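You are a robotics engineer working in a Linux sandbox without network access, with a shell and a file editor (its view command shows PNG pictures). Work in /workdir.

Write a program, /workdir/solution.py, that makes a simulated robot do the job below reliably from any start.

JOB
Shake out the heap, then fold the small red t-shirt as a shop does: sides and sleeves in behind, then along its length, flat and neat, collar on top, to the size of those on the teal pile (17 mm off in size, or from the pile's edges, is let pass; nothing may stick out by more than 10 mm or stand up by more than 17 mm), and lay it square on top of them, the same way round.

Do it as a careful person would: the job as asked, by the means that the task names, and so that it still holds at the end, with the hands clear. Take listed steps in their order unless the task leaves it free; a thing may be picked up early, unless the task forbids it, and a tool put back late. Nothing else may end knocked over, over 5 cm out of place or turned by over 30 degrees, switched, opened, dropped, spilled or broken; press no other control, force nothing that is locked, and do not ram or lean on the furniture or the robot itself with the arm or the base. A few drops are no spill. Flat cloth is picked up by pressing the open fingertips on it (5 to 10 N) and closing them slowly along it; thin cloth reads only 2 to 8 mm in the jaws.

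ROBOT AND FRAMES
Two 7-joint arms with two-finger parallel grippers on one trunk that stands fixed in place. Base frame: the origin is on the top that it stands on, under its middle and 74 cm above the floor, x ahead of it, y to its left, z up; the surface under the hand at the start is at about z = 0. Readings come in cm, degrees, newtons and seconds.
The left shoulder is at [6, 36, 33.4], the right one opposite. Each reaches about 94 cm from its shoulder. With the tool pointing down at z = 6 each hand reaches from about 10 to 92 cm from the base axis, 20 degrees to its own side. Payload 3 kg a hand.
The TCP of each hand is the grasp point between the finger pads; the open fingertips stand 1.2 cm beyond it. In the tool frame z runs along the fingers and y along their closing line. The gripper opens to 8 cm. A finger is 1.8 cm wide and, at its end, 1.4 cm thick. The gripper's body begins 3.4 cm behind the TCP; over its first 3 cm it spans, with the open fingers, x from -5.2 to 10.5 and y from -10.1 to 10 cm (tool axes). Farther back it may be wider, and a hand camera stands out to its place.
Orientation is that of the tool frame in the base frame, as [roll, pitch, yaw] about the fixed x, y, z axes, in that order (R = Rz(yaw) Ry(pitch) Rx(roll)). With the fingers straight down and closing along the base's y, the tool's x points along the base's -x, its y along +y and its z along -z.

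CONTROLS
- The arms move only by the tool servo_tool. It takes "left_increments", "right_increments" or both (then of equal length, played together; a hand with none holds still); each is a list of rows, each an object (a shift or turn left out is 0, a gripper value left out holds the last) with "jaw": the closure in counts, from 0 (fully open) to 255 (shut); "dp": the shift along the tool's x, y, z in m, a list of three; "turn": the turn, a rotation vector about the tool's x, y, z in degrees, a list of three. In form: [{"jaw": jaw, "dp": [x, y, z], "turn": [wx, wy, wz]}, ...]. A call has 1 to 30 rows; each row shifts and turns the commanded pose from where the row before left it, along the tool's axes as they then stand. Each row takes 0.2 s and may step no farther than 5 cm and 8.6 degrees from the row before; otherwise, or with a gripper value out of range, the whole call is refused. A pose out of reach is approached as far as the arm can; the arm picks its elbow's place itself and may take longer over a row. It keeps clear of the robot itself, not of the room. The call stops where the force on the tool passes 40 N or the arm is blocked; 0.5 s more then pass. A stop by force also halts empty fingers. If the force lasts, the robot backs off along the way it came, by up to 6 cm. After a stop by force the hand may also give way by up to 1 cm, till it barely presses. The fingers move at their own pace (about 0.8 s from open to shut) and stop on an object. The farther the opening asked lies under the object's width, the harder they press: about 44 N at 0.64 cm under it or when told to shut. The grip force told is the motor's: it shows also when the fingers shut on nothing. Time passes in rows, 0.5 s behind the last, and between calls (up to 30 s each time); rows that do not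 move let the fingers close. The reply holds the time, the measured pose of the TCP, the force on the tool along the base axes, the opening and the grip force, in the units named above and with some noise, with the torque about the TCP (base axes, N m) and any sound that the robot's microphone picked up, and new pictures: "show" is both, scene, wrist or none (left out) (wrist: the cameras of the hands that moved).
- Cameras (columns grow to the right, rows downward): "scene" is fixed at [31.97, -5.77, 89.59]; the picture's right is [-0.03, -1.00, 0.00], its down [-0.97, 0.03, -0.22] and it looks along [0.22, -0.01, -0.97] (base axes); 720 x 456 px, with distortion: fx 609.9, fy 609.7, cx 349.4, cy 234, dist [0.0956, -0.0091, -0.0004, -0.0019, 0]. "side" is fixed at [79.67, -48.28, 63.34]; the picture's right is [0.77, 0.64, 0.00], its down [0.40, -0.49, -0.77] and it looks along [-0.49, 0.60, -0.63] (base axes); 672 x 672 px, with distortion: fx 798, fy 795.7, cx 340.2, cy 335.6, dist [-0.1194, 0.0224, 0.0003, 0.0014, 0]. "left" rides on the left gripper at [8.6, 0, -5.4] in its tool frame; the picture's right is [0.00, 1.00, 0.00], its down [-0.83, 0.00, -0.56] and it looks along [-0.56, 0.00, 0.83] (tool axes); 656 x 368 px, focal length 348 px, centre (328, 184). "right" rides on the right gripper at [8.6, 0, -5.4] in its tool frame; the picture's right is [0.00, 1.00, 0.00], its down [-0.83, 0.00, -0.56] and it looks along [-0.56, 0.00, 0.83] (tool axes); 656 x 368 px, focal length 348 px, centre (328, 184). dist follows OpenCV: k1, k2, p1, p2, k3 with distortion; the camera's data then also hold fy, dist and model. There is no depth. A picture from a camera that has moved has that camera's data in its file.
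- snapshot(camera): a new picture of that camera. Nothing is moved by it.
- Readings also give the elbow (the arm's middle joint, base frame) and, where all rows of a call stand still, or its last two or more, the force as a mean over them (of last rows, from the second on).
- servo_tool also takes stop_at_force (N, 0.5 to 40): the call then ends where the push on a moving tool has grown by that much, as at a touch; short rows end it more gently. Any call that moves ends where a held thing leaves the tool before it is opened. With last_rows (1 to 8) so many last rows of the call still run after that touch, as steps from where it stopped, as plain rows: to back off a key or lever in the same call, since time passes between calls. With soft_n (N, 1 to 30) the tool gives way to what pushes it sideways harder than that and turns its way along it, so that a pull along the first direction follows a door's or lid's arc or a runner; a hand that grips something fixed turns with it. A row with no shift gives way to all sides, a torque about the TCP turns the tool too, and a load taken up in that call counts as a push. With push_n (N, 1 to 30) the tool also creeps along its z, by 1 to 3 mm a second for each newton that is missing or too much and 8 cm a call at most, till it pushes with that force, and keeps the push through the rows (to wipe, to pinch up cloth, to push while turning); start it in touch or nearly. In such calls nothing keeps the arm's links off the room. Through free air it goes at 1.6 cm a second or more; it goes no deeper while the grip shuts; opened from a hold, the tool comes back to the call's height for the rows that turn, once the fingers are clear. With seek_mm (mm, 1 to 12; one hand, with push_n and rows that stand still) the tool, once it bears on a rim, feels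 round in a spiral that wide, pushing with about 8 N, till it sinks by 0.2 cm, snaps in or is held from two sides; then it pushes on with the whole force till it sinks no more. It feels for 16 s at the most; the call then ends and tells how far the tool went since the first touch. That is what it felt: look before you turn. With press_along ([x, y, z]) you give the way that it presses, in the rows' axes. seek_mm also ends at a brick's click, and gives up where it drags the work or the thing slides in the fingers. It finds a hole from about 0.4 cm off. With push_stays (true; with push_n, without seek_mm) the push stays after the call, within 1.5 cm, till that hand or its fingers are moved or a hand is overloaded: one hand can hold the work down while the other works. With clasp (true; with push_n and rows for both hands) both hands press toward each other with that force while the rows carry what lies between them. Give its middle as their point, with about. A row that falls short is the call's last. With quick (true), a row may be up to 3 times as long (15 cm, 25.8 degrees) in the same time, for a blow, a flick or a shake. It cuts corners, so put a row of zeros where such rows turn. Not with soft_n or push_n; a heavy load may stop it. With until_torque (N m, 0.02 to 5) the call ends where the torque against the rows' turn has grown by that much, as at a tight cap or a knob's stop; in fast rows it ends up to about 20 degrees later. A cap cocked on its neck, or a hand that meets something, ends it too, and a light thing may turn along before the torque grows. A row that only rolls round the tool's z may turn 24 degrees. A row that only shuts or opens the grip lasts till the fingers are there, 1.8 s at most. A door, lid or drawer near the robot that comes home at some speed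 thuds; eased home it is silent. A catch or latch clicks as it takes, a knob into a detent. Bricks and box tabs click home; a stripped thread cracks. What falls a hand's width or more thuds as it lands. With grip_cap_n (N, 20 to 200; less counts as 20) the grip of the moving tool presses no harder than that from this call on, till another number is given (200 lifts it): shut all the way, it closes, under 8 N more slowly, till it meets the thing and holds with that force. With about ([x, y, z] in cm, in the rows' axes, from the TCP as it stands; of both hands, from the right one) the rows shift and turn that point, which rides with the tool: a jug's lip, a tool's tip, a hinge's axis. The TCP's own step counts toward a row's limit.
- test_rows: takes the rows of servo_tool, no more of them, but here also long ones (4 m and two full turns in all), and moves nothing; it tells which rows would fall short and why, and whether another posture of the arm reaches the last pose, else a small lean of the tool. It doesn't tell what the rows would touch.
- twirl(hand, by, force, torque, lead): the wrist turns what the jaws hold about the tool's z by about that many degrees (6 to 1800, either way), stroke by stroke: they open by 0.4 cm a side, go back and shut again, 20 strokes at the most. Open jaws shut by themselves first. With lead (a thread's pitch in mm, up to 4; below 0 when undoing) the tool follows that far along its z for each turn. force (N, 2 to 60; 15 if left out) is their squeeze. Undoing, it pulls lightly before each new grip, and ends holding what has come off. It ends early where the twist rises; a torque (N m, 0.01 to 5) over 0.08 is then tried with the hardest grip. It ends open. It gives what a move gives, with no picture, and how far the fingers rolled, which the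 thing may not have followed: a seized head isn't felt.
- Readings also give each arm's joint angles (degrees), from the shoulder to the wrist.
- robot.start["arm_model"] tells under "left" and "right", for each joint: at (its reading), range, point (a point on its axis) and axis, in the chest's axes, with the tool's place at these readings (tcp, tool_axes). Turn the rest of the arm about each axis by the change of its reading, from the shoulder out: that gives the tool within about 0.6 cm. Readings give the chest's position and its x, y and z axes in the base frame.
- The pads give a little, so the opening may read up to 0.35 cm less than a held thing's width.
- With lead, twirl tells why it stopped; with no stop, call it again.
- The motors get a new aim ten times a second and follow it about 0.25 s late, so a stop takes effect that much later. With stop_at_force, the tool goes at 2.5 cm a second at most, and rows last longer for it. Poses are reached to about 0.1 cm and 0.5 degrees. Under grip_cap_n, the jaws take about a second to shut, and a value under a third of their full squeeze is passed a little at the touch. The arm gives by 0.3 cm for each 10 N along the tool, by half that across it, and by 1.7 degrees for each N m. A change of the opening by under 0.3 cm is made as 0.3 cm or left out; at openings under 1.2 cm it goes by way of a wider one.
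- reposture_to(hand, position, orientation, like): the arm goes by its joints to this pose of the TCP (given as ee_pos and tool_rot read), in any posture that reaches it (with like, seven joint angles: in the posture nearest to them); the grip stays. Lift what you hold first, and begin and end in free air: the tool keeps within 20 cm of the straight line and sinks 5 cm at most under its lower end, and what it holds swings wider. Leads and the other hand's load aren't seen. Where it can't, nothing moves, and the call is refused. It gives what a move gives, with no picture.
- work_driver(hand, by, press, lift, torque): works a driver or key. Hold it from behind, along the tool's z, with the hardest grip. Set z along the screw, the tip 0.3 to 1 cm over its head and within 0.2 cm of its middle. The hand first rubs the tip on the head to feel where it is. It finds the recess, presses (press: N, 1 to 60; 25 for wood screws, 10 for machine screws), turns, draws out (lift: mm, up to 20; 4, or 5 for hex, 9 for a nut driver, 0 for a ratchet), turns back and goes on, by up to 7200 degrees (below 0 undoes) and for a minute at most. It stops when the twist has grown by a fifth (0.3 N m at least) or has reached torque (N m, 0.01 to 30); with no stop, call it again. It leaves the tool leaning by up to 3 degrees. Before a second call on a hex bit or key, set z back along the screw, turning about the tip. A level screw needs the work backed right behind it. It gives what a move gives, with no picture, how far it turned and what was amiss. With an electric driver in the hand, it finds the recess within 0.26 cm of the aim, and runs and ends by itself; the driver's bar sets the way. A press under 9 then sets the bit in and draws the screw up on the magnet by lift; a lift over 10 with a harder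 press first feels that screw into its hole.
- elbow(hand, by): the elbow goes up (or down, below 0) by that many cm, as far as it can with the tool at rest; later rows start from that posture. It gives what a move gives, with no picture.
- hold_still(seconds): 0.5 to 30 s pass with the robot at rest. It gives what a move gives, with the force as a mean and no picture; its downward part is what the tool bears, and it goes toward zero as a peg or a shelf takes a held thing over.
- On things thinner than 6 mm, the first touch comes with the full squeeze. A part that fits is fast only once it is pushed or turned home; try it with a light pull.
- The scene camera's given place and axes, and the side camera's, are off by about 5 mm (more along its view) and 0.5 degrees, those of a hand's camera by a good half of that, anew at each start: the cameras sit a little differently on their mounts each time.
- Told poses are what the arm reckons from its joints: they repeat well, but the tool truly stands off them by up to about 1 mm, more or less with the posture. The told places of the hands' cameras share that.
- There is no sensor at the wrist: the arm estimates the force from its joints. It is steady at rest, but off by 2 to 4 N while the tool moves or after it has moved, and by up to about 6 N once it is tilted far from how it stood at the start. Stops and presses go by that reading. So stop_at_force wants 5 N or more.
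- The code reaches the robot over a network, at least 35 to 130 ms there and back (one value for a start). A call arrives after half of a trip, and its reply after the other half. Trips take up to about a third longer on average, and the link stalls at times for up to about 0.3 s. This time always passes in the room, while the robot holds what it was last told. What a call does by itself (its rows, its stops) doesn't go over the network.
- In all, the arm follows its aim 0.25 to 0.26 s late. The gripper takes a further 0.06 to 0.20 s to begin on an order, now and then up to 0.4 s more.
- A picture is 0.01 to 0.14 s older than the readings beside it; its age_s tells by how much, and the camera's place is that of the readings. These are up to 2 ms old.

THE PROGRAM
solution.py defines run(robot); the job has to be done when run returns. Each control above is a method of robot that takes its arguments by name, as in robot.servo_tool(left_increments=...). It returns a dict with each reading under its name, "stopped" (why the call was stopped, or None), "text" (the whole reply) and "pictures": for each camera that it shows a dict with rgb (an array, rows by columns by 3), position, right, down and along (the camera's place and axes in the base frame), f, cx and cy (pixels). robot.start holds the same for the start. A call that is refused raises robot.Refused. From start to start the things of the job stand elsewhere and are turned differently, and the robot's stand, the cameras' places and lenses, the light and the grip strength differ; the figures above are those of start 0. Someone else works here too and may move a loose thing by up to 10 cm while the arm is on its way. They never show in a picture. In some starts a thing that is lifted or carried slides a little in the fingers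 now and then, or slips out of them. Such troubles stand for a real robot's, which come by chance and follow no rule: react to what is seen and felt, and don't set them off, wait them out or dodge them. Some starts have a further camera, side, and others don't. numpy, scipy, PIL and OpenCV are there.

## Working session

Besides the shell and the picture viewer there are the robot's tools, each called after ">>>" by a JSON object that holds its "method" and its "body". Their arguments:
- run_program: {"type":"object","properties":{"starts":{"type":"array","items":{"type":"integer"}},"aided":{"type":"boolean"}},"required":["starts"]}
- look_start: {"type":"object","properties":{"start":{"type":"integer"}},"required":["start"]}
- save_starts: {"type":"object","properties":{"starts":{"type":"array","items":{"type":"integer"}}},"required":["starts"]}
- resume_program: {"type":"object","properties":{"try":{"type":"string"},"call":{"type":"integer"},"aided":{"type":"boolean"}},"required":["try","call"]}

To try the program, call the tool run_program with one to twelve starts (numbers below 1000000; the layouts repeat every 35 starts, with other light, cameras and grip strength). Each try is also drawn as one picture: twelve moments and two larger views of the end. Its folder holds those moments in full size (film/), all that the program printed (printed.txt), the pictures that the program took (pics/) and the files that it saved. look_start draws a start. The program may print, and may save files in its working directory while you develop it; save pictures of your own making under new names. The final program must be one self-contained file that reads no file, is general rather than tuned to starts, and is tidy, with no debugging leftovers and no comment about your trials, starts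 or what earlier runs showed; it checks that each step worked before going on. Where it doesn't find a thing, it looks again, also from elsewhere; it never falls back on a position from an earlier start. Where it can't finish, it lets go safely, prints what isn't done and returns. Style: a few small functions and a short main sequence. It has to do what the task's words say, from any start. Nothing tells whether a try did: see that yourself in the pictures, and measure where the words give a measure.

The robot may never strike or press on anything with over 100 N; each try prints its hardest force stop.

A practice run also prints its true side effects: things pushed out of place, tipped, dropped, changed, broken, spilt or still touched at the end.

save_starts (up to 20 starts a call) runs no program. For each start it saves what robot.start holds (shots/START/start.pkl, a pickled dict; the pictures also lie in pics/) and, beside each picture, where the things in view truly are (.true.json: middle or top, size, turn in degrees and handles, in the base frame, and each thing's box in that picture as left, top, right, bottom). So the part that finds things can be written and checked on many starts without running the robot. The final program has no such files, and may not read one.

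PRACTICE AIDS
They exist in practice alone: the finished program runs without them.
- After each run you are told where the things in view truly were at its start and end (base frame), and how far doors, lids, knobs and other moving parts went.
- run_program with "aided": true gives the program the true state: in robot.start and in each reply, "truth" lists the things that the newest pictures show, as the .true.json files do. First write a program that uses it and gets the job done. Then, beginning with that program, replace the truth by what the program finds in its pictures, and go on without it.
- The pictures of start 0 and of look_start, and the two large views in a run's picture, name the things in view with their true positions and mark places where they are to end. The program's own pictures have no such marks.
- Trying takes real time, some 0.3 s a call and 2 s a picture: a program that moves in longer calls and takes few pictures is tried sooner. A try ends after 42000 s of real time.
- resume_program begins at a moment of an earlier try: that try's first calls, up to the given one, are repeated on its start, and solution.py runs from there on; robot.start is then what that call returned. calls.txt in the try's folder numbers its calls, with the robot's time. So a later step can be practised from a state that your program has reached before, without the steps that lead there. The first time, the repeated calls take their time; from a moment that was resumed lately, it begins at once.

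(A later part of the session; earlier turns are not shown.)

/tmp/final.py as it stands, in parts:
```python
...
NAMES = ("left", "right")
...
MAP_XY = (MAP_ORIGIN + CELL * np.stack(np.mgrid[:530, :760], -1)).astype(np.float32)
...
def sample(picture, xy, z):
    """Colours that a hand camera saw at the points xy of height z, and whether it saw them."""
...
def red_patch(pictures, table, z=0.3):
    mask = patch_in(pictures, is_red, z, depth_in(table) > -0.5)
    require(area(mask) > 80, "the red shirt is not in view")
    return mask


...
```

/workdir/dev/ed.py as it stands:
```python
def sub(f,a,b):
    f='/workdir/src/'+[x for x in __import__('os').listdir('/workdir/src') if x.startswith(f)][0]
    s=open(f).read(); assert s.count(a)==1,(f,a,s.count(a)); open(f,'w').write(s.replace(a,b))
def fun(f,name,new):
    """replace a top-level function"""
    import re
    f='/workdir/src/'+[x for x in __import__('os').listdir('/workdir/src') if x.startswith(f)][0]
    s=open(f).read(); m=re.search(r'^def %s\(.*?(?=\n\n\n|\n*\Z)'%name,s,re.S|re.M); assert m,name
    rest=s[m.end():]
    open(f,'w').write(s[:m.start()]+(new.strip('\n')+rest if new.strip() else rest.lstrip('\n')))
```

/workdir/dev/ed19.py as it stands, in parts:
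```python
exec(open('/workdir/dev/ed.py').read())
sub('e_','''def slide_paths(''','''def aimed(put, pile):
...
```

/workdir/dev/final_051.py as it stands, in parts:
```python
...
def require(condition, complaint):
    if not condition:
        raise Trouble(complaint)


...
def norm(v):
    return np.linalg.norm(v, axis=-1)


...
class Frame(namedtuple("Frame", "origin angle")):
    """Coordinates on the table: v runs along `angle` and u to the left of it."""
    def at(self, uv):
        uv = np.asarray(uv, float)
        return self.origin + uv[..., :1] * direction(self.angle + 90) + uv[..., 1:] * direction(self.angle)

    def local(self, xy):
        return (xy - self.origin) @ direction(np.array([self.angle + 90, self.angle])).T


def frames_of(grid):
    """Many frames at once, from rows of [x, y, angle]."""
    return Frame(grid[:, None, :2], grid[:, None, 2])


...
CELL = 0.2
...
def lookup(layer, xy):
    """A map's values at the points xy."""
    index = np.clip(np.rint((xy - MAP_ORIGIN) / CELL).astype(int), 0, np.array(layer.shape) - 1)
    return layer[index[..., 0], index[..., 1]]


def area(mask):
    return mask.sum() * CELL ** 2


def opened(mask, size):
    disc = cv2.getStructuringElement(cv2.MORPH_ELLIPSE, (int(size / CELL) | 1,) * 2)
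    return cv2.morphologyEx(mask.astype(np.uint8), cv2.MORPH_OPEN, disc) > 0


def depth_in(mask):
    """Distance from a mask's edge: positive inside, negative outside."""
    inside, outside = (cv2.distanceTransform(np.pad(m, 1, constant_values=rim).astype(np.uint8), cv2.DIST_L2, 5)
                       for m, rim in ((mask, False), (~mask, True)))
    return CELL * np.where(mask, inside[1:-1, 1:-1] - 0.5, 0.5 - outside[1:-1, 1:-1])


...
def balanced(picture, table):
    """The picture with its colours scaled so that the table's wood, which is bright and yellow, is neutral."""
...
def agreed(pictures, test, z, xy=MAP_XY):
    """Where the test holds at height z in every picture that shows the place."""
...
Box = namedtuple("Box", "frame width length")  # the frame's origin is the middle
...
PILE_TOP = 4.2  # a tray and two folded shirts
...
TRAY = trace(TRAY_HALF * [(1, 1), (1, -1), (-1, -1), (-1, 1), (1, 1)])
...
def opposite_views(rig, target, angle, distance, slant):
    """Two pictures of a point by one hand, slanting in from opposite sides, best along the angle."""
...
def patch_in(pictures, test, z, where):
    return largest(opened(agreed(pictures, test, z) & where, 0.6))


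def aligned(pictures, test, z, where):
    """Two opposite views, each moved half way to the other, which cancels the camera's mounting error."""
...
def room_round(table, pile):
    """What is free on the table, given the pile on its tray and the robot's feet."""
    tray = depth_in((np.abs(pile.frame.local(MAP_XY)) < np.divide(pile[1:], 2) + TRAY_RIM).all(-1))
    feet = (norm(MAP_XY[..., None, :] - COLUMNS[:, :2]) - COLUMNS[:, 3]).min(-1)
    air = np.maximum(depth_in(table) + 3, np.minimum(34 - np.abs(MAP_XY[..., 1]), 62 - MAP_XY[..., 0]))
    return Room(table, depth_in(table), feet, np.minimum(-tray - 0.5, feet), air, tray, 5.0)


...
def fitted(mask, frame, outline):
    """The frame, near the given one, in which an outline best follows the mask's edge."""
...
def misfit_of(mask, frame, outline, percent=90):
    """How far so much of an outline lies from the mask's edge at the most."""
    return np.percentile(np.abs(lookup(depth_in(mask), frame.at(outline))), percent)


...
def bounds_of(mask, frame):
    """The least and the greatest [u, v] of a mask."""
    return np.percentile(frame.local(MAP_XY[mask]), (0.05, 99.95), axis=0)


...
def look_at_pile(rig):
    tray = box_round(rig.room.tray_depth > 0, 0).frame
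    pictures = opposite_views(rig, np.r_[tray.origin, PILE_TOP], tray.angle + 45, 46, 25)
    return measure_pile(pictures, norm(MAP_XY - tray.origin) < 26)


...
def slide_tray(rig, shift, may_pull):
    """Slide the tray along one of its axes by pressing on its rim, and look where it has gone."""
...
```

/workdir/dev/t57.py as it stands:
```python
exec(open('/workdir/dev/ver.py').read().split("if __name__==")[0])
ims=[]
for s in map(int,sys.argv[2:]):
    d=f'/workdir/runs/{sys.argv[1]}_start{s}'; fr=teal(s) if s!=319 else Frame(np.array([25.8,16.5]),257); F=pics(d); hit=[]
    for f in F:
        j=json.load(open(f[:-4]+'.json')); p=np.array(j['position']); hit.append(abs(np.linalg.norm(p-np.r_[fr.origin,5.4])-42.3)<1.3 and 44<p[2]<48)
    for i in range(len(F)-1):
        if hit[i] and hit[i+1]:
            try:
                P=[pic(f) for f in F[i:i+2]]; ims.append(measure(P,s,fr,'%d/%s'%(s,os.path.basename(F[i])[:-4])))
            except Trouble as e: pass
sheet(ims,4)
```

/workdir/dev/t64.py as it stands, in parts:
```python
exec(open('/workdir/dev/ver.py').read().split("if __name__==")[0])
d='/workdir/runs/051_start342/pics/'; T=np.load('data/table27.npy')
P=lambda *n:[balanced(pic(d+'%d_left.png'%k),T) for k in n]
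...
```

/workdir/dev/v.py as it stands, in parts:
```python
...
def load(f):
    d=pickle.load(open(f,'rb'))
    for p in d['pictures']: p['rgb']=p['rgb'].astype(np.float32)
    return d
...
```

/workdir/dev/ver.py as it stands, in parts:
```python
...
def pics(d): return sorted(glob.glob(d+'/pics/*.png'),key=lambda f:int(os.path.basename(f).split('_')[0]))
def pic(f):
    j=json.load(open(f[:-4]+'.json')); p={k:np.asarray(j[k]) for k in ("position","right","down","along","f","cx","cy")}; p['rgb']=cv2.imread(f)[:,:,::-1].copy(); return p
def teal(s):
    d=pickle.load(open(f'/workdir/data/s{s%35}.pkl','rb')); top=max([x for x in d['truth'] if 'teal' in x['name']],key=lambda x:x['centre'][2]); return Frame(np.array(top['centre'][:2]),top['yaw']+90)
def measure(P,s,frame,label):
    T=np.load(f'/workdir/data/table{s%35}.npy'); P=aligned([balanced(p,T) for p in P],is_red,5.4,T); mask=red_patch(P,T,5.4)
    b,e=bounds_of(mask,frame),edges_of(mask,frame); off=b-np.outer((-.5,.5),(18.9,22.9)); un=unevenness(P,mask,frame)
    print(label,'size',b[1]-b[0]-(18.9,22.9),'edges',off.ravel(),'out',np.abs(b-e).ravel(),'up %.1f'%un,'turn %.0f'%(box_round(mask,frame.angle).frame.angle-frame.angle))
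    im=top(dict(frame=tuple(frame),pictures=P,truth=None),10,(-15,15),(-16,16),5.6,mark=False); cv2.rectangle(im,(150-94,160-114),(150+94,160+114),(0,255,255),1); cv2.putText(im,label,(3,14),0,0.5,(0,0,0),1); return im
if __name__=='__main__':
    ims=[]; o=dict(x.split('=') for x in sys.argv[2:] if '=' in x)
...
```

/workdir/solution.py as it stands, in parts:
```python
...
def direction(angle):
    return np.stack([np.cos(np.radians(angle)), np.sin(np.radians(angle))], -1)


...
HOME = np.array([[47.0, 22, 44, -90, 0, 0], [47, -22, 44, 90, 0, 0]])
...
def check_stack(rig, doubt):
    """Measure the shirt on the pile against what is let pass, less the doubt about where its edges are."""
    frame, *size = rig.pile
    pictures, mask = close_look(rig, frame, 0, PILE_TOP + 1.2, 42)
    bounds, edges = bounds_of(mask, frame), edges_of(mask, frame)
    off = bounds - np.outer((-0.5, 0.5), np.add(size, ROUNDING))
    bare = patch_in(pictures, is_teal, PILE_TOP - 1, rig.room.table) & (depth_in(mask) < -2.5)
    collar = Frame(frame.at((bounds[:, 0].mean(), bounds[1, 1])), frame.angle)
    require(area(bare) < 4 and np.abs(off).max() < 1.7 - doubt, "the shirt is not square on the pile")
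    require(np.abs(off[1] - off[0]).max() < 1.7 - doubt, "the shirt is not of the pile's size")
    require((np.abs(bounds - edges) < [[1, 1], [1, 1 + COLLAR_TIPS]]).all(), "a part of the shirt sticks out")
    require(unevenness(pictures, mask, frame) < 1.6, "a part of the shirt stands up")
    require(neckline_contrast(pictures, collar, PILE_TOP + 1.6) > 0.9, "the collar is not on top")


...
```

View /workdir/viz/a.jpg

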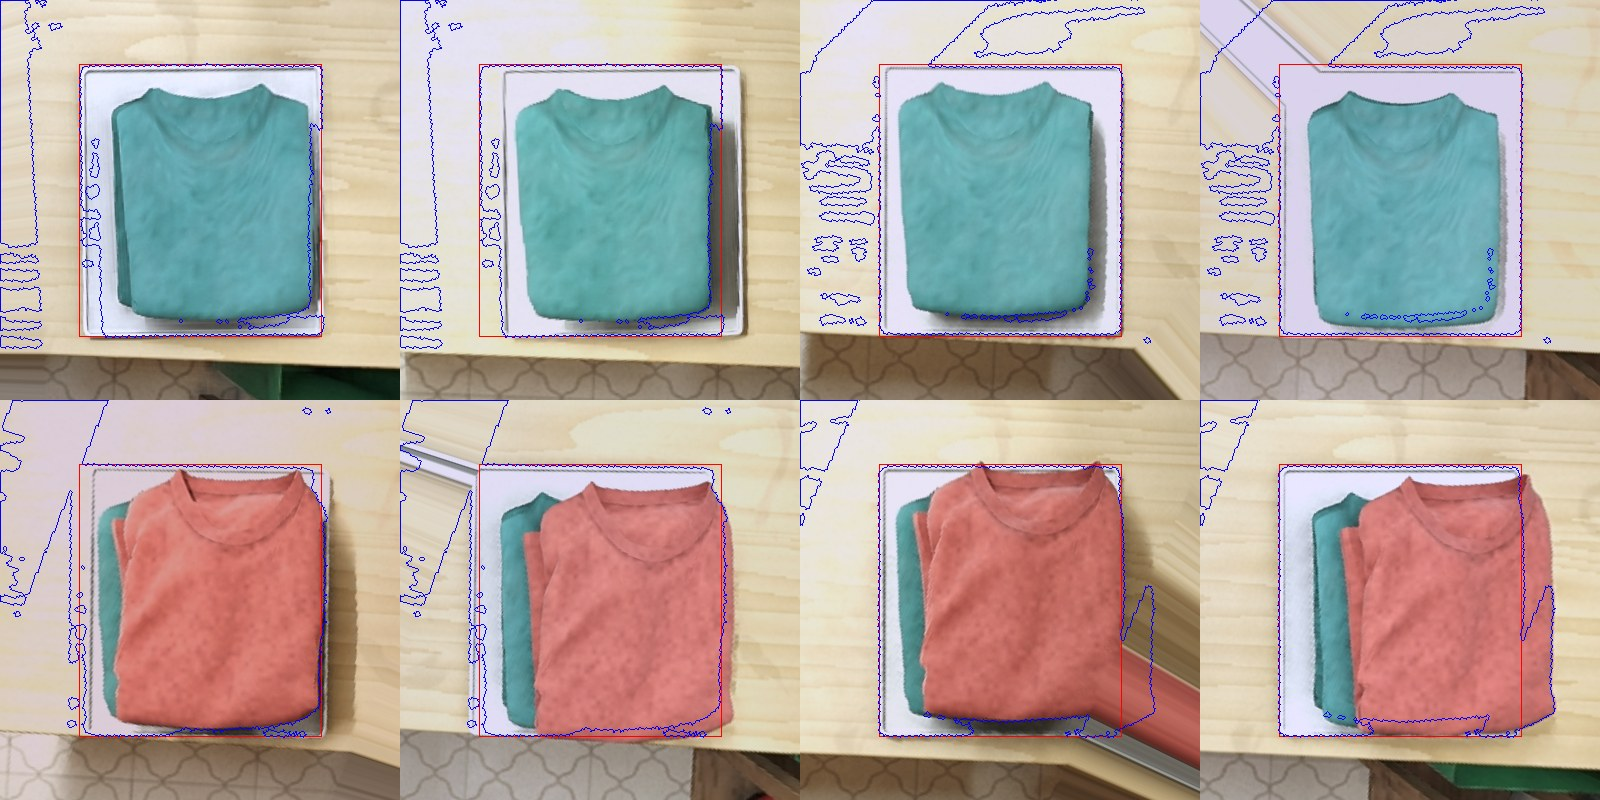

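```bash
cd /workdir && sed -n '/^def look_at_tray/,/^# ---/p' src/d_seeing.py; sed -n '/^def slide_tray/,$p' src/f_hands.py; sed -n '/^def bring_pile_in_reach/,/^def stack/p' src/g_steps.py; cat > dev/t65.py <<'E'
exec(open('/workdir/dev/ver.py').read().split("if __name__==")[0])
R={}
for d in sorted(glob.glob('/workdir/runs/0[2-5]*_start*')):
    s=int(d.split('start')[1])
    if not os.path.exists(f'data/table{s%35}.npy') or s%35==33: continue
    T=np.load(f'data/table{s%35}.npy')
    for h in NAMES:
        F=[f for f in pics(d) if h in f]
        if len(F)<3 or (s,h) in R: continue
        c,seen=sample(pic(F[1]),MAP_XY[::4,::4],0); w=c[seen&T[::4,::4]]
        if len(w)>100: R[s,h]=((w[:,1]>252).mean(),np.percentile(w[:,2],90),np.median(w[:,1]),d[14:17])
print(len(R))
for k,v in sorted(R.items(),key=lambda e:-e[1][1])[:14]: print(k,np.round(v[:3],2).tolist(),v[3])
E
python dev/t65.py
```

```text
def look_at_tray(rig, guess):
    """The frame of the tray that stands near the guessed one."""
    pictures = opposite_views(rig, np.r_[guess.origin, PILE_TOP], guess.angle + 45, 50, 18)
    near = (norm(MAP_XY - guess.origin) < 32) & rig.room.table & (rig.room.feet_depth > -1)
    mask = opened(agreed(aligned(pictures, is_tray, 0.8, near), is_tray, 0.8) & near, 0.6)
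    grid = np.r_[guess.origin, guess.angle] + list(product(range(-16, 17), range(-16, 17), range(-15, 16, 5)))
    best = grid[np.minimum(np.abs(lookup(depth_in(mask), frames_of(grid).at(TRAY))), 2).sum(1).argmin()]
    tray = fitted(mask, Frame(best[:2], best[2]), TRAY)
    note("tray", pictures, mask=mask, frame=tuple(tray), value=(tuple(tray), misfit_of(mask, tray, TRAY, 60)))
    require(misfit_of(mask, tray, TRAY, 60) < 0.8, "the tray is not in view")
    return tray
def slide_tray(rig, shift, may_pull):
    """Slide the tray along one of its axes by pressing on its rim, and look where it has gone."""
    before = look_at_tray(rig, rig.pile.frame)
    paths, found = slide_paths(before, shift, rig.room)
    choice = np.argmax(np.minimum(found, 0) + 0.01 * found - np.repeat((0, 3 if may_pull else np.inf), 2))
    path, hands = paths[choice], (choice % 2,)
    approach(rig, path[0], 8, hands)
    pressing = dict(push_n=10, press_along=(-tool_axes(path[0, hands[0]])[:, 2]).tolist())
    rig.play([rig.station()] * 8, hands, **pressing)
    rig.play(rig.station() + path - path[0], hands, **pressing)
    rig.tray_shift += shift
    rig.go(moved(rig.station(), z=16), hands=hands)
    after = look_at_tray(rig, Frame(before.origin + 0.75 * shift, before.angle))
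    rig.tray_shift += after.origin - before.origin - shift
    frame = Frame(after.at(before.local(rig.pile.frame.origin)), rig.pile.frame.angle + after.angle - before.angle)
    rig.pile = rig.pile._replace(frame=frame)
    rig.room = room_round(rig.room.table, rig.pile)
def bring_pile_in_reach(rig, fold, length):
    """Look where the pile is now, and slide its tray if the hands cannot lay the packet on it there."""
    def rate(pile, room):
        merit = merits_of(np.concatenate(transfer_paths(fold, PACKET_BITE, length, pile), 1), carrying(room)).max()
        return merit if pile is rig.pile else min(merit, room_beside(fold, pile, room))

    rig.pile = look_at_pile(rig)
    if pile_has_moved(rig):
        rig.room = room_round(rig.room.table, rig.pile)
        rig.pile = look_at_pile(rig)
    for _ in range(2):
        shift = helpful_shift(rig.pile, rig.room, rate)
        note("plan", None, value=(rate(rig.pile, rig.room), shift))
        if not shift.any():
            return
        slide_tray(rig, shift, may_pull=True)


def stack(rig, fold, length):
206
(342, 'left') [0.29, 232.69, 230.31] 051
(144, 'left') [0.02, 215.9, 239.94] 034
(156, 'left') [0.0, 214.09, 229.02] 034
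(319, 'left') [0.0, 212.97, 230.97] 049
(226, 'right') [0.0, 211.38, 231.44] 035
(72, 'right') [0.21, 211.2, 224.86] 028
(210, 'right') [0.02, 209.99, 203.29] 035
(290, 'left') [0.02, 209.76, 229.17] 038
(261, 'left') [0.07, 206.38, 236.41] 036
(274, 'right') [0.0, 206.34, 203.92] 036
(130, 'right') [0.02, 204.04, 200.75] 029
(10, 'left') [0.0, 201.2, 226.52] 037
(343, 'left') [0.0, 199.65, 188.11] 051
(349, 'right') [0.0, 194.69, 207.44] 051
```

```bash
cd /workdir && cmp solution.py dev/final_051.py && diff -r src dev/src_051 && echo unchanged; ls -t dev | head -5; ls runs | tail -3; grep -c " tray call" runs/04[2-8]_start*/log.txt | grep -v ":0"
```

```text
unchanged
t65.py
t64.py
t63.py
src_051
final_051.py
051_start347
051_start348
051_start349
runs/042_start290/log.txt:6
runs/042_start296/log.txt:8
runs/042_start298/log.txt:4
runs/042_start299/log.txt:4
runs/042_start309/log.txt:4
runs/045_start296/log.txt:2
runs/048_start290/log.txt:4
runs/048_start296/log.txt:4
runs/048_start298/log.txt:4
```

```bash
cd /workdir && cat > dev/ed20.py <<'E'
exec(open('/workdir/dev/ed.py').read())
fun('d_','look_at_tray','''
def top_shirt(pictures, where):
    """Two opposite views aligned on the shirt that lies on top of the pile, and its mask."""
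    covered = area(patch_in(pictures, is_teal, PILE_TOP - 1, where)) < 200
    test, z = (is_red, PILE_TOP + 1.2) if covered else (is_teal, PILE_TOP - 1)
    pictures = aligned(pictures, test, z, where)
    return pictures, patch_in(pictures, test, z, where)


def look_at_tray(rig, guess):
    """The frame of the tray that stands near the guessed one, and the mask of the top shirt on it."""
    near = (norm(MAP_XY - guess.origin) < 32) & rig.room.table & (rig.room.feet_depth > -1)
    pictures, shirt = top_shirt(opposite_views(rig, np.r_[guess.origin, PILE_TOP], guess.angle + 45, 50, 18), near)
    mask = opened(agreed(pictures, is_tray, 0.8) & near, 0.6)
    grid = np.r_[guess.origin, guess.angle] + list(product(range(-16, 17), range(-16, 17), range(-15, 16, 5)))
    best = grid[np.minimum(np.abs(lookup(depth_in(mask), frames_of(grid).at(TRAY))), 2).sum(1).argmin()]
    tray = fitted(mask, Frame(best[:2], best[2]), TRAY)
    note("tray", pictures, mask=mask, frame=tuple(tray), value=(tuple(tray), misfit_of(mask, tray, TRAY, 60)))
    require(area(shirt) > 200 and misfit_of(mask, tray, TRAY, 60) < 0.8, "the tray is not in view")
    return tray, shirt
''')
sub('f_','before = look_at_tray(rig, rig.pile.frame)','''before, shirt = look_at_tray(rig, rig.pile.frame)
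    outline = rig.pile.frame.local(MAP_XY[np.abs(depth_in(shirt)) < CELL])''')
sub('f_','after = look_at_tray(','after, shirt = look_at_tray(')
sub('f_','rig.pile._replace(frame=frame)','rig.pile._replace(frame=fitted(shirt, frame, outline))')
sub('g_','''            return
        slide_tray(rig, shift, may_pull=True)
''','''            return
        slide_tray(rig, shift, may_pull=True)
        rig.pile = look_at_pile(rig)
''')
E
python dev/ed20.py; cat > dev/t66.py <<'E'
"""tray fits on saved views, plain and overexposed"""
exec(open('/workdir/dev/ver.py').read().split("if __name__==")[0])
np.set_printoptions(precision=1,suppress=True,linewidth=250)
OLD={}; exec(open('/workdir/dev/final_051.py').read(),OLD)
class R: pass
rig=R(); M={}
def note(tag,p,value=None,**k): M.update(k,value=value,pictures=p)
def pairs(d):
    F=pics(d); J=[json.load(open(f[:-4]+'.json')) for f in F]; i=0
    while i<len(F)-1:
        t=[np.array(j['position'])+50*np.array(j['along']) for j in J[i:i+2]]
        if norm(t[0]-t[1])<9 and abs(t[0][2]-t[1][2])<0.5 and all(51.3<j['position'][2]<54.3 for j in J[i:i+2]) and norm(np.subtract(J[i]['position'],J[i+1]['position']))>10 and F[i][-8:]==F[i+1][-8:]: yield F[i:i+2],np.mean(t,0)[:2]; i+=1
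        elif all(51.3<j['position'][2]<54.3 for j in J[i:i+2]) and F[i][-8:]==F[i+1][-8:] and np.dot(J[i]['right'],J[i+1]['right'])<-0.9: yield F[i:i+2],np.mean(t,0)[:2]; i+=1
        i+=1
def bright(p,T,level):
    c,seen=sample(p,MAP_XY[::4,::4],0); g=max(1,level/np.percentile(c[seen&T[::4,::4]][:,1],60)); return dict(p,rgb=np.clip(p['rgb']*float(g),0,255).astype(np.uint8))
def cases(runs):
    for r in runs:
        d='/workdir/runs/'+r; s=int(r.split('start')[1]); T=np.load(f'/workdir/data/table{s%35}.npy'); a=teal(s).angle
        for F,c in pairs(d): yield r[-3:]+'/'+os.path.basename(F[0])[:-4],[pic(f) for f in F],T,Frame(c,a)
RUNS=['051_start342','051_start327','051_start344','051_start345','049_start325','048_start296','048_start298','042_start299']
if __name__=='__main__':
  for name,P,T,g in cases(sys.argv[1:] or RUNS):
    rig.room=room_round(T,Box(g,18.3,22)); o=[name]; ref=None
    for level in (0,250,265):
        V=[balanced(bright(p,T,level),T) for p in P]; opposite_views=OLD['opposite_views']=lambda *a:V
        for k,f in (('new',look_at_tray),('old',OLD['look_at_tray'])):
            try:
                t=f(rig,g)
                if k=='new': t,sh=t
                if ref is None: ref=t; o.append('%s %.0f shirt %s |'%(t.origin,t.angle,bounds_of(sh,t).mean(0)))
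                o.append('%s %.1f'%(k,norm(t.origin-ref.origin))+(' (%.1f)'%M['value'][1] if k=='new' else ' |'))
            except (Trouble,OLD['Trouble']): o.append(k+' FAIL')
    print(*o,flush=True)
E
time python dev/t66.py
```

```text
342/280_left [39.4 49.4] 196 shirt [-0.2 -0.7] | new 0.0 (0.1) old 1.0 | new 0.1 (0.1) old 1.1 | new 0.0 (0.1) old 2.3 |
342/294_left [46.1 29.8] 197 shirt [ 0.1 -0.7] | new 0.0 (0.1) old 0.2 | new 0.1 (0.1) old 0.5 | new 0.1 (0.1) old 0.1 |
342/341_left [46.  29.7] 196 shirt [-2.5 -0.5] | new 0.0 (0.3) old 0.3 | new 0.1 (0.3) old 0.4 | new 0.7 (0.3) old 0.6 |
342/357_left [39.5 48.4] 196 shirt [-2.4 -0.6] | new 0.0 (0.1) old 0.0 | new 0.0 (0.1) old 0.0 | new 0.0 (0.1) old 0.0 |
327/847_left [50.1 38.8] 196 shirt [-0.3 -0.9] | new 0.0 (0.1) old 0.0 | new 0.0 (0.1) old 0.0 | new 0.1 (0.1) old 0.1 |
327/861_left [52.4 32.5] 196 shirt [-0.2 -0.8] | new 0.0 (0.1) old 0.0 | new 0.0 (0.1) old 0.1 | new 0.1 (0.1) old 0.0 |
327/905_left [52.3 32.3] 196 shirt [ 0.2 -0.8] | new 0.0 (0.1) old 0.1 | new 0.0 (0.1) old 0.1 | new 0.0 (0.1) old 0.1 |
327/921_left [50.4 38.6] 196 shirt [ 0.2 -0.8] | new 0.0 (0.1) old 0.1 | new 0.0 (0.1) old 0.1 | new 0.0 (0.1) old 0.1 |
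344/281_left [45.5 42.2] 197 shirt [-0.4 -0.9] | new 0.0 (0.1) old 0.1 | new 0.1 (0.1) old 0.1 | new 0.0 (0.1) old 0.1 |
344/295_left [47.8 35.9] 197 shirt [-0.3 -0.8] | new 0.0 (0.1) old 0.1 | new 0.0 (0.1) old 0.0 | new 0.0 (0.1) old 0.1 |
344/340_left [47.7 36. ] 197 shirt [-0.1 -1.8] | new 0.0 (0.1) old 0.2 | new 0.0 (0.2) old 0.1 | new 0.0 (0.2) old 0.1 |
344/356_left [45.8 41.9] 197 shirt [-0.4 -1.9] | new 0.0 (0.2) old 0.0 | new 0.1 (0.1) old 0.1 | new 0.1 (0.2) old 1.3 |
345/031_left [56.7 13.4] 184 shirt [-0.2 -0.8] | new 0.0 (0.1) old 0.0 | new 0.1 (0.1) old 0.1 | new 0.2 (0.1) old 0.1 |
345/050_left [56.2 20.1] 184 shirt [-0.2 -0.7] | new 0.0 (0.1) old 0.1 | new 0.0 (0.1) old 0.2 | new 0.0 (0.1) old 0.0 |
345/274_left [56.1 20.1] 184 shirt [-0.8 -0.4] | new 0.0 (0.1) old 0.0 | new 0.1 (0.1) old 0.1 | new 0.2 (0.1) old 1.1 |
345/288_left [57.  13.5] 184 shirt [-0.8 -0.3] | new 0.0 (0.2) old 0.0 | new 0.1 (0.2) old 0.0 | new 0.1 (0.2) old 0.2 |
325/346_left [38.2  4. ] 213 shirt [-0.5 -0.7] | new 0.0 (0.1) old 0.0 | new 0.0 (0.1) old 0.0 | new 0.0 (0.1) old 0.1 |
325/393_left [38.5  3.9] 213 shirt [-0.3 -0.8] | new 0.0 (0.2) old 0.1 | new 0.0 (0.2) old 0.1 | new 0.1 (0.2) old 0.1 |
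325/409_left [26.2 21.1] 213 shirt [-0.4 -0.9] | new 0.0 (0.1) old 0.0 | new 0.0 (0.1) old 0.0 | new 0.1 (0.1) old 0.0 |
296/193_left [31.4 15.1] 220 shirt [-0.4 -0.7] | new 0.0 (0.1) old 0.0 | new 0.0 (0.1) old 0.0 | new 0.0 (0.1) old 0.0 |
296/208_left [40.5  4.3] 220 shirt [-0.4 -0.7] | new 0.0 (0.1) old 0.0 | new 0.0 (0.1) old 0.0 | new 0.1 (0.1) old 0.1 |
296/261_left [40.5  4.3] 220 shirt [-0.7 -1.5] | new 0.0 (0.1) old 0.0 | new 0.0 (0.1) old 0.0 | new 0.1 (0.1) old 0.9 |
296/277_left [31.4 15. ] 220 shirt [-0.9 -1.3] | new 0.0 (0.1) old 0.1 | new 0.1 (0.1) old 0.1 | new 0.1 (0.1) old 0.1 |
298/203_left [34.6 16.6] 231 shirt [-0.4 -0.8] | new 0.0 (0.1) old 0.0 | new 0.0 (0.1) old 0.0 | new 0.0 (0.1) old 1.8 |
298/219_left [40.2 12.5] 231 shirt [-0.4 -0.7] | new 0.0 (0.1) old 0.0 | new 0.0 (0.1) old 0.0 | new 0.0 (0.1) old 0.0 |
298/280_left [40.4 12.4] 231 shirt [-0.5 -0.6] | new 0.0 (0.1) old 0.1 | new 0.0 (0.1) old 0.1 | new 1.2 (0.2) old 0.2 |
298/296_left [34.8 17. ] 231 shirt [-0.5 -0.6] | new 0.0 (0.1) old 0.1 | new 0.0 (0.1) old 0.1 | new 0.0 (0.1) old 0.1 |
299/028_right [55.  -0.2] 161 shirt [-0.3 -0.6] | new 0.0 (0.3) old 0.0 | new 0.2 (0.3) old 0.2 | new 0.2 (0.3) old 0.1 |
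299/046_left [61.8 19.7] 161 shirt [-0.2 -0.5] | new 0.0 (0.3) old 0.1 | new 0.0 (0.2) old 0.1 | new 0.1 (0.3) old 0.1 |
299/407_left [61.9 20. ] 161 shirt [-1.3 -0.2] | new 0.0 (0.2) old 0.2 | new 0.2 (0.2) old 0.2 | new 0.2 (0.2) old 0.3 |
299/421_left [55.4  0.1] 161 shirt [-1.4 -0.2] | new 0.0 (0.2) old 0.1 | new 0.1 (0.3) old 0.1 | new 0.1 (0.2) old 0.1 |
real	0m34.676s
user	0m36.207s
sys	0m1.248s
```

```bash
cd /workdir && cat > dev/t67.py <<'E'
exec(open('/workdir/dev/ver.py').read().split("if __name__==")[0])
def row(n,V,mask,T):
    D=depth_in(mask); print(n,*[[int(round(area(m&(D<-k)))) for k in (1,1.5,1.7,2,2.5)] for m in [patch_in(V,is_teal,z,T) for z in (3.2,4.2)]])
for d in sorted(glob.glob('/workdir/runs/049_start*')+glob.glob('/workdir/runs/051_start*')):
    s=int(d.split('start')[1]); T=np.load(f'data/table{s%35}.npy'); V=aligned([balanced(pic(f),T) for f in pics(d)[-2:]],is_red,5.4,T); row(s,V,red_patch(V,T,5.4),T)
for f in sorted(glob.glob('/workdir/runs/048_start*/look*.pkl')):
    d=load(f); s=int(f.split('start')[1][:3])
    if d['tag']=='pile': row(s,d['pictures'],d['mask'],np.load(f'data/table{s%35}.npy'))
E
python dev/t67.py
```

```text
315 [0, 0, 0, 0, 0] [0, 0, 0, 0, 0]
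316 [0, 0, 0, 0, 0] [0, 0, 0, 0, 0]
317 [0, 0, 0, 0, 0] [0, 0, 0, 0, 0]
318 [15, 15, 15, 15, 15] [14, 14, 14, 14, 14]
319 [0, 0, 0, 0, 0] [0, 0, 0, 0, 0]
320 [0, 0, 0, 0, 0] [0, 0, 0, 0, 0]
321 [0, 0, 0, 0, 0] [0, 0, 0, 0, 0]
322 [0, 0, 0, 0, 0] [0, 0, 0, 0, 0]
323 [0, 0, 0, 0, 0] [0, 0, 0, 0, 0]
324 [0, 0, 0, 0, 0] [0, 0, 0, 0, 0]
325 [1, 0, 0, 0, 0] [0, 0, 0, 0, 0]
326 [0, 0, 0, 0, 0] [0, 0, 0, 0, 0]
327 [1, 0, 0, 0, 0] [1, 0, 0, 0, 0]
339 [0, 0, 0, 0, 0] [0, 0, 0, 0, 0]
340 [0, 0, 0, 0, 0] [0, 0, 0, 0, 0]
341 [0, 0, 0, 0, 0] [0, 0, 0, 0, 0]
342 [28, 19, 15, 10, 1] [25, 15, 11, 6, 0]
343 [0, 0, 0, 0, 0] [0, 0, 0, 0, 0]
344 [0, 0, 0, 0, 0] [0, 0, 0, 0, 0]
345 [0, 0, 0, 0, 0] [0, 0, 0, 0, 0]
346 [0, 0, 0, 0, 0] [0, 0, 0, 0, 0]
347 [0, 0, 0, 0, 0] [0, 0, 0, 0, 0]
348 [0, 0, 0, 0, 0] [0, 0, 0, 0, 0]
349 [0, 0, 0, 0, 0] [0, 0, 0, 0, 0]
284 [0, 0, 0, 0, 0] [0, 0, 0, 0, 0]
287 [2, 0, 0, 0, 0] [1, 0, 0, 0, 0]
290 [0, 0, 0, 0, 0] [0, 0, 0, 0, 0]
291 [3, 1, 0, 0, 0] [1, 0, 0, 0, 0]
294 [0, 0, 0, 0, 0] [0, 0, 0, 0, 0]
296 [0, 0, 0, 0, 0] [0, 0, 0, 0, 0]
297 [0, 0, 0, 0, 0] [0, 0, 0, 0, 0]
298 [0, 0, 0, 0, 0] [0, 0, 0, 0, 0]
301 [0, 0, 0, 0, 0] [0, 0, 0, 0, 0]
302 [0, 0, 0, 0, 0] [0, 0, 0, 0, 0]
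303 [0, 0, 0, 0, 0] [0, 0, 0, 0, 0]
```

```bash
cd /workdir && python - <<'E'
import cv2,numpy as np
ims=[cv2.imread(f'runs/051_start{s}/film.png')[:600] for s in (327,348)]
cv2.imwrite('viz/b.jpg',np.vstack(ims),[1,88])
E
python dev/t57.py 051 346 349 | sed 's/  */ /g'
```

```text
346/280_left size [-1.2 -1.3] edges [ 1.6 -0.9 0.4 -2.2] out [0.2 0.2 1. 0.5] up 1.0 turn -3
346/699_left size [-0.5 -1. ] edges [ 0.2 -0.3 -0.4 -1.3] out [0.4 0.1 0.3 0.9] up 1.0 turn -3
349/321_left size [-0.4 -0.4] edges [ 0.7 -0.4 0.2 -0.7] out [0.9 0.1 0.2 0.9] up 1.1 turn -2
349/683_left size [0.3 0.1] edges [ 0.4 -0.1 0.7 -0. ] out [0.4 0.2 0.2 1. ] up 0.7 turn 2
```

View /workdir/viz/b.jpg

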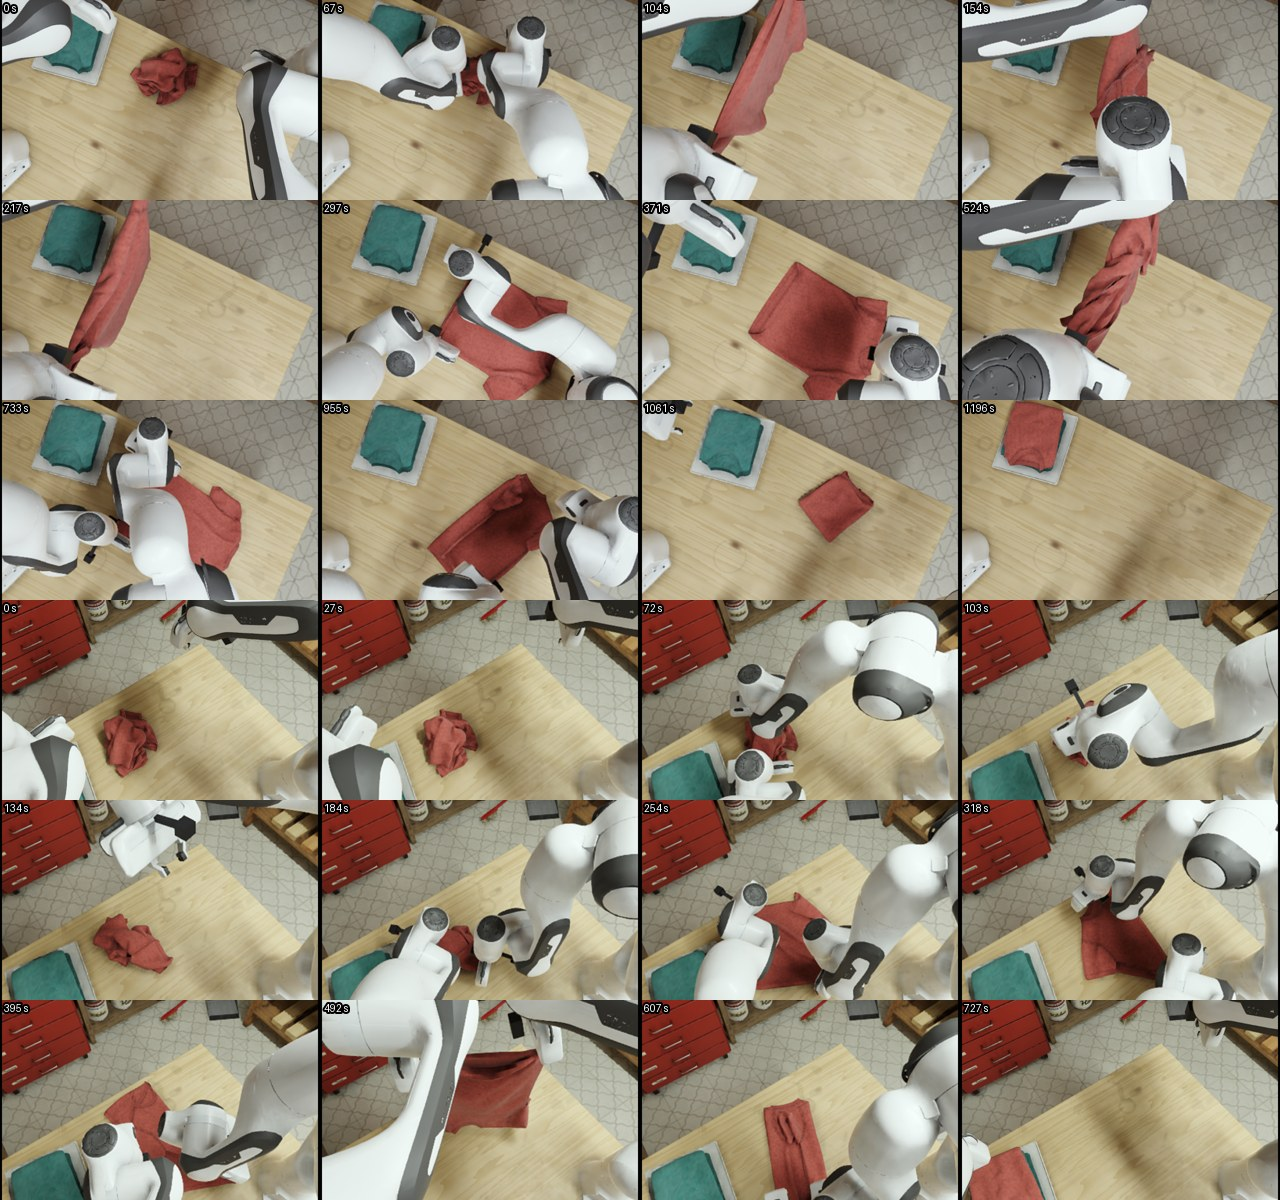

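View /workdir/viz/a.jpg

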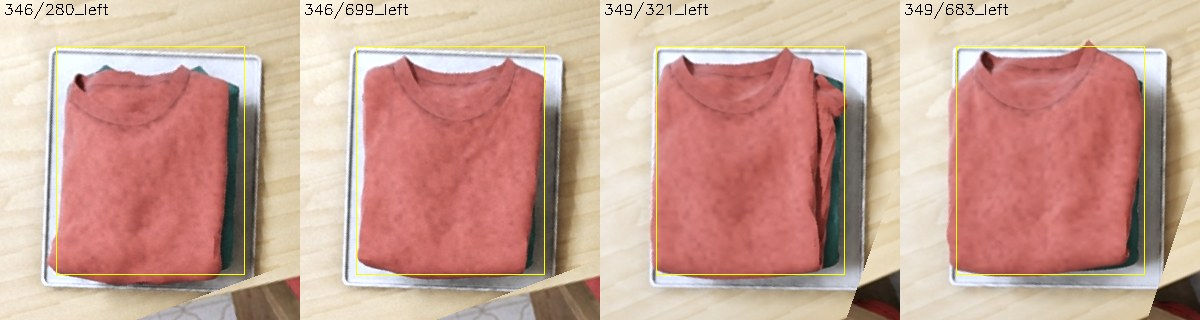

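```bash
cd /workdir && python - <<'E'
exec(open('/workdir/dev/ed.py').read())
sub('g_','PILE_TOP - 1, rig.room.table) & (depth_in(mask) < -2.5)','PILE_TOP - 1, rig.room.tray_depth > 0) & (depth_in(mask) < -1.7)')
E
cat > dev/t68.py <<'E'
"""the program's own last check on saved pictures, and slide_tray's tracking"""
exec(open('/workdir/dev/t66.py').read().rsplit("if __name__==",1)[0])
END={319:(25.8,16.5,167),327:(50.8,39.4,107),342:(40.5,48.4,106),344:(46.3,42.9,108),345:(57.6,14,95),340:(55.8,34.7,86),348:(56.9,18.8,71)}
for d in sorted(glob.glob('/workdir/runs/049_start*')+glob.glob('/workdir/runs/051_start*')):
    s=int(d.split('start')[1]); T=np.load(f'data/table{s%35}.npy'); V=[balanced(pic(f),T) for f in pics(d)[-2:]]; opposite_views=lambda *a:V
    t=END.get(s); t=(40,50.2,108) if s==342 else t
    rig.pile=Box(Frame(np.array(t[:2]),t[2]+90) if t else teal(s),18.35,22.2); rig.room=room_round(T,rig.pile)
    try: check_stack(rig,0.15); print(s,'ok',end='; ')
    except Trouble as e: print(s,e,end='; ')
    if s==318: print('stray at',MAP_XY[patch_in(V,is_teal,3.2,T)].mean(0),'pile',rig.pile.frame.origin)
print()
approach=lambda *a:None; rig.play=rig.go=lambda *a,**k:None; rig.station=lambda:HOME
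for r in RUNS[:4]:
    C=list(cases([r])); s=int(r[-3:]); T=C[0][2]; it=iter(C); opposite_views=lambda *a:[balanced(p,T) for p in next(it)[1]]
    rig.pile=Box(teal(s),18.35,22.2); rig.room=room_round(T,rig.pile); rig.tray_shift=np.zeros(2)
    sh={342:21,327:7,344:7,345:-7}[s]*direction(rig.pile.frame.angle+90)
    slide_tray(rig,sh,True); mid=rig.pile.frame; slide_tray(rig,-sh,False); print(s,mid.origin,rig.pile.frame.origin,round(rig.pile.frame.angle-90,1),'true',END[s],rig.tray_shift)
E
python dev/t68.py; sh dev/final.sh; diff dev/final_051.py solution.py
```

```text
315 ok; 316 ok; 317 ok; 318 ok; stray at [51.5 69.3] pile [37.  48.9]
319 ok; 320 ok; 321 ok; 322 ok; 323 ok; 324 ok; 325 a part of the shirt sticks out; 326 ok; 327 ok; 339 ok; 340 ok; 341 ok; 342 the shirt is not square on the pile; 343 ok; 344 ok; 345 a part of the shirt sticks out; 346 ok; 347 ok; 348 ok; 349 ok; 
342 [46.5 30.1] [40.  48.5] 107.2 true (40.5, 48.4, 106) [ 0.2 -0.9]
327 [52.7 33. ] [51.  39.3] 108.1 true (50.8, 39.4, 107) [0.4 0. ]
344 [48.2 36.6] [46.4 42.9] 107.2 true (46.3, 42.9, 108) [ 0.5 -0.4]
345 [56.7 20.6] [57.4 14. ] 94.9 true (57.6, 14, 95) [0.4 0.1]
unused global {'CUFF_LOW', 'CUFF_HIGH'}
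1505 lines; longest 128 0
835a836,843
> def top_shirt(pictures, where):
>     """Two opposite views aligned on the shirt that lies on top of the pile, and its mask."""
>     covered = area(patch_in(pictures, is_teal, PILE_TOP - 1, where)) < 200
>     test, z = (is_red, PILE_TOP + 1.2) if covered else (is_teal, PILE_TOP - 1)
>     pictures = aligned(pictures, test, z, where)
>     return pictures, patch_in(pictures, test, z, where)
> 
> 
837,838c845
<     """The frame of the tray that stands near the guessed one."""
<     pictures = opposite_views(rig, np.r_[guess.origin, PILE_TOP], guess.angle + 45, 50, 18)
---
>     """The frame of the tray that stands near the guessed one, and the mask of the top shirt on it."""
840c847,848
<     mask = opened(agreed(aligned(pictures, is_tray, 0.8, near), is_tray, 0.8) & near, 0.6)
---
>     pictures, shirt = top_shirt(opposite_views(rig, np.r_[guess.origin, PILE_TOP], guess.angle + 45, 50, 18), near)
>     mask = opened(agreed(pictures, is_tray, 0.8) & near, 0.6)
844,845c852,853
<     require(misfit_of(mask, tray, TRAY, 60) < 0.8, "the tray is not in view")
<     return tray
---
>     require(area(shirt) > 200 and misfit_of(mask, tray, TRAY, 60) < 0.8, "the tray is not in view")
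>     return tray, shirt
1208c1216,1217
<     before = look_at_tray(rig, rig.pile.frame)
---
>     before, shirt = look_at_tray(rig, rig.pile.frame)
>     outline = rig.pile.frame.local(MAP_XY[np.abs(depth_in(shirt)) < CELL])
1218c1227
<     after = look_at_tray(rig, Frame(before.origin + 0.75 * shift, before.angle))
---
>     after, shirt = look_at_tray(rig, Frame(before.origin + 0.75 * shift, before.angle))
1221c1230
<     rig.pile = rig.pile._replace(frame=frame)
---
>     rig.pile = rig.pile._replace(frame=fitted(shirt, frame, outline))
1398a1408
>         rig.pile = look_at_pile(rig)
1435c1445
<     bare = patch_in(pictures, is_teal, PILE_TOP - 1, rig.room.table) & (depth_in(mask) < -2.5)
---
>     bare = patch_in(pictures, is_teal, PILE_TOP - 1, rig.room.tray_depth > 0) & (depth_in(mask) < -1.7)
```

```bash
cd /workdir && cp solution.py dev/final_052.py && rm -rf dev/src_052 && cp -r src dev/src_052 && python dev/fake.py all | tail -2
```

```text
Not done: the red shirt does not lie neatly folded on the pile.
```

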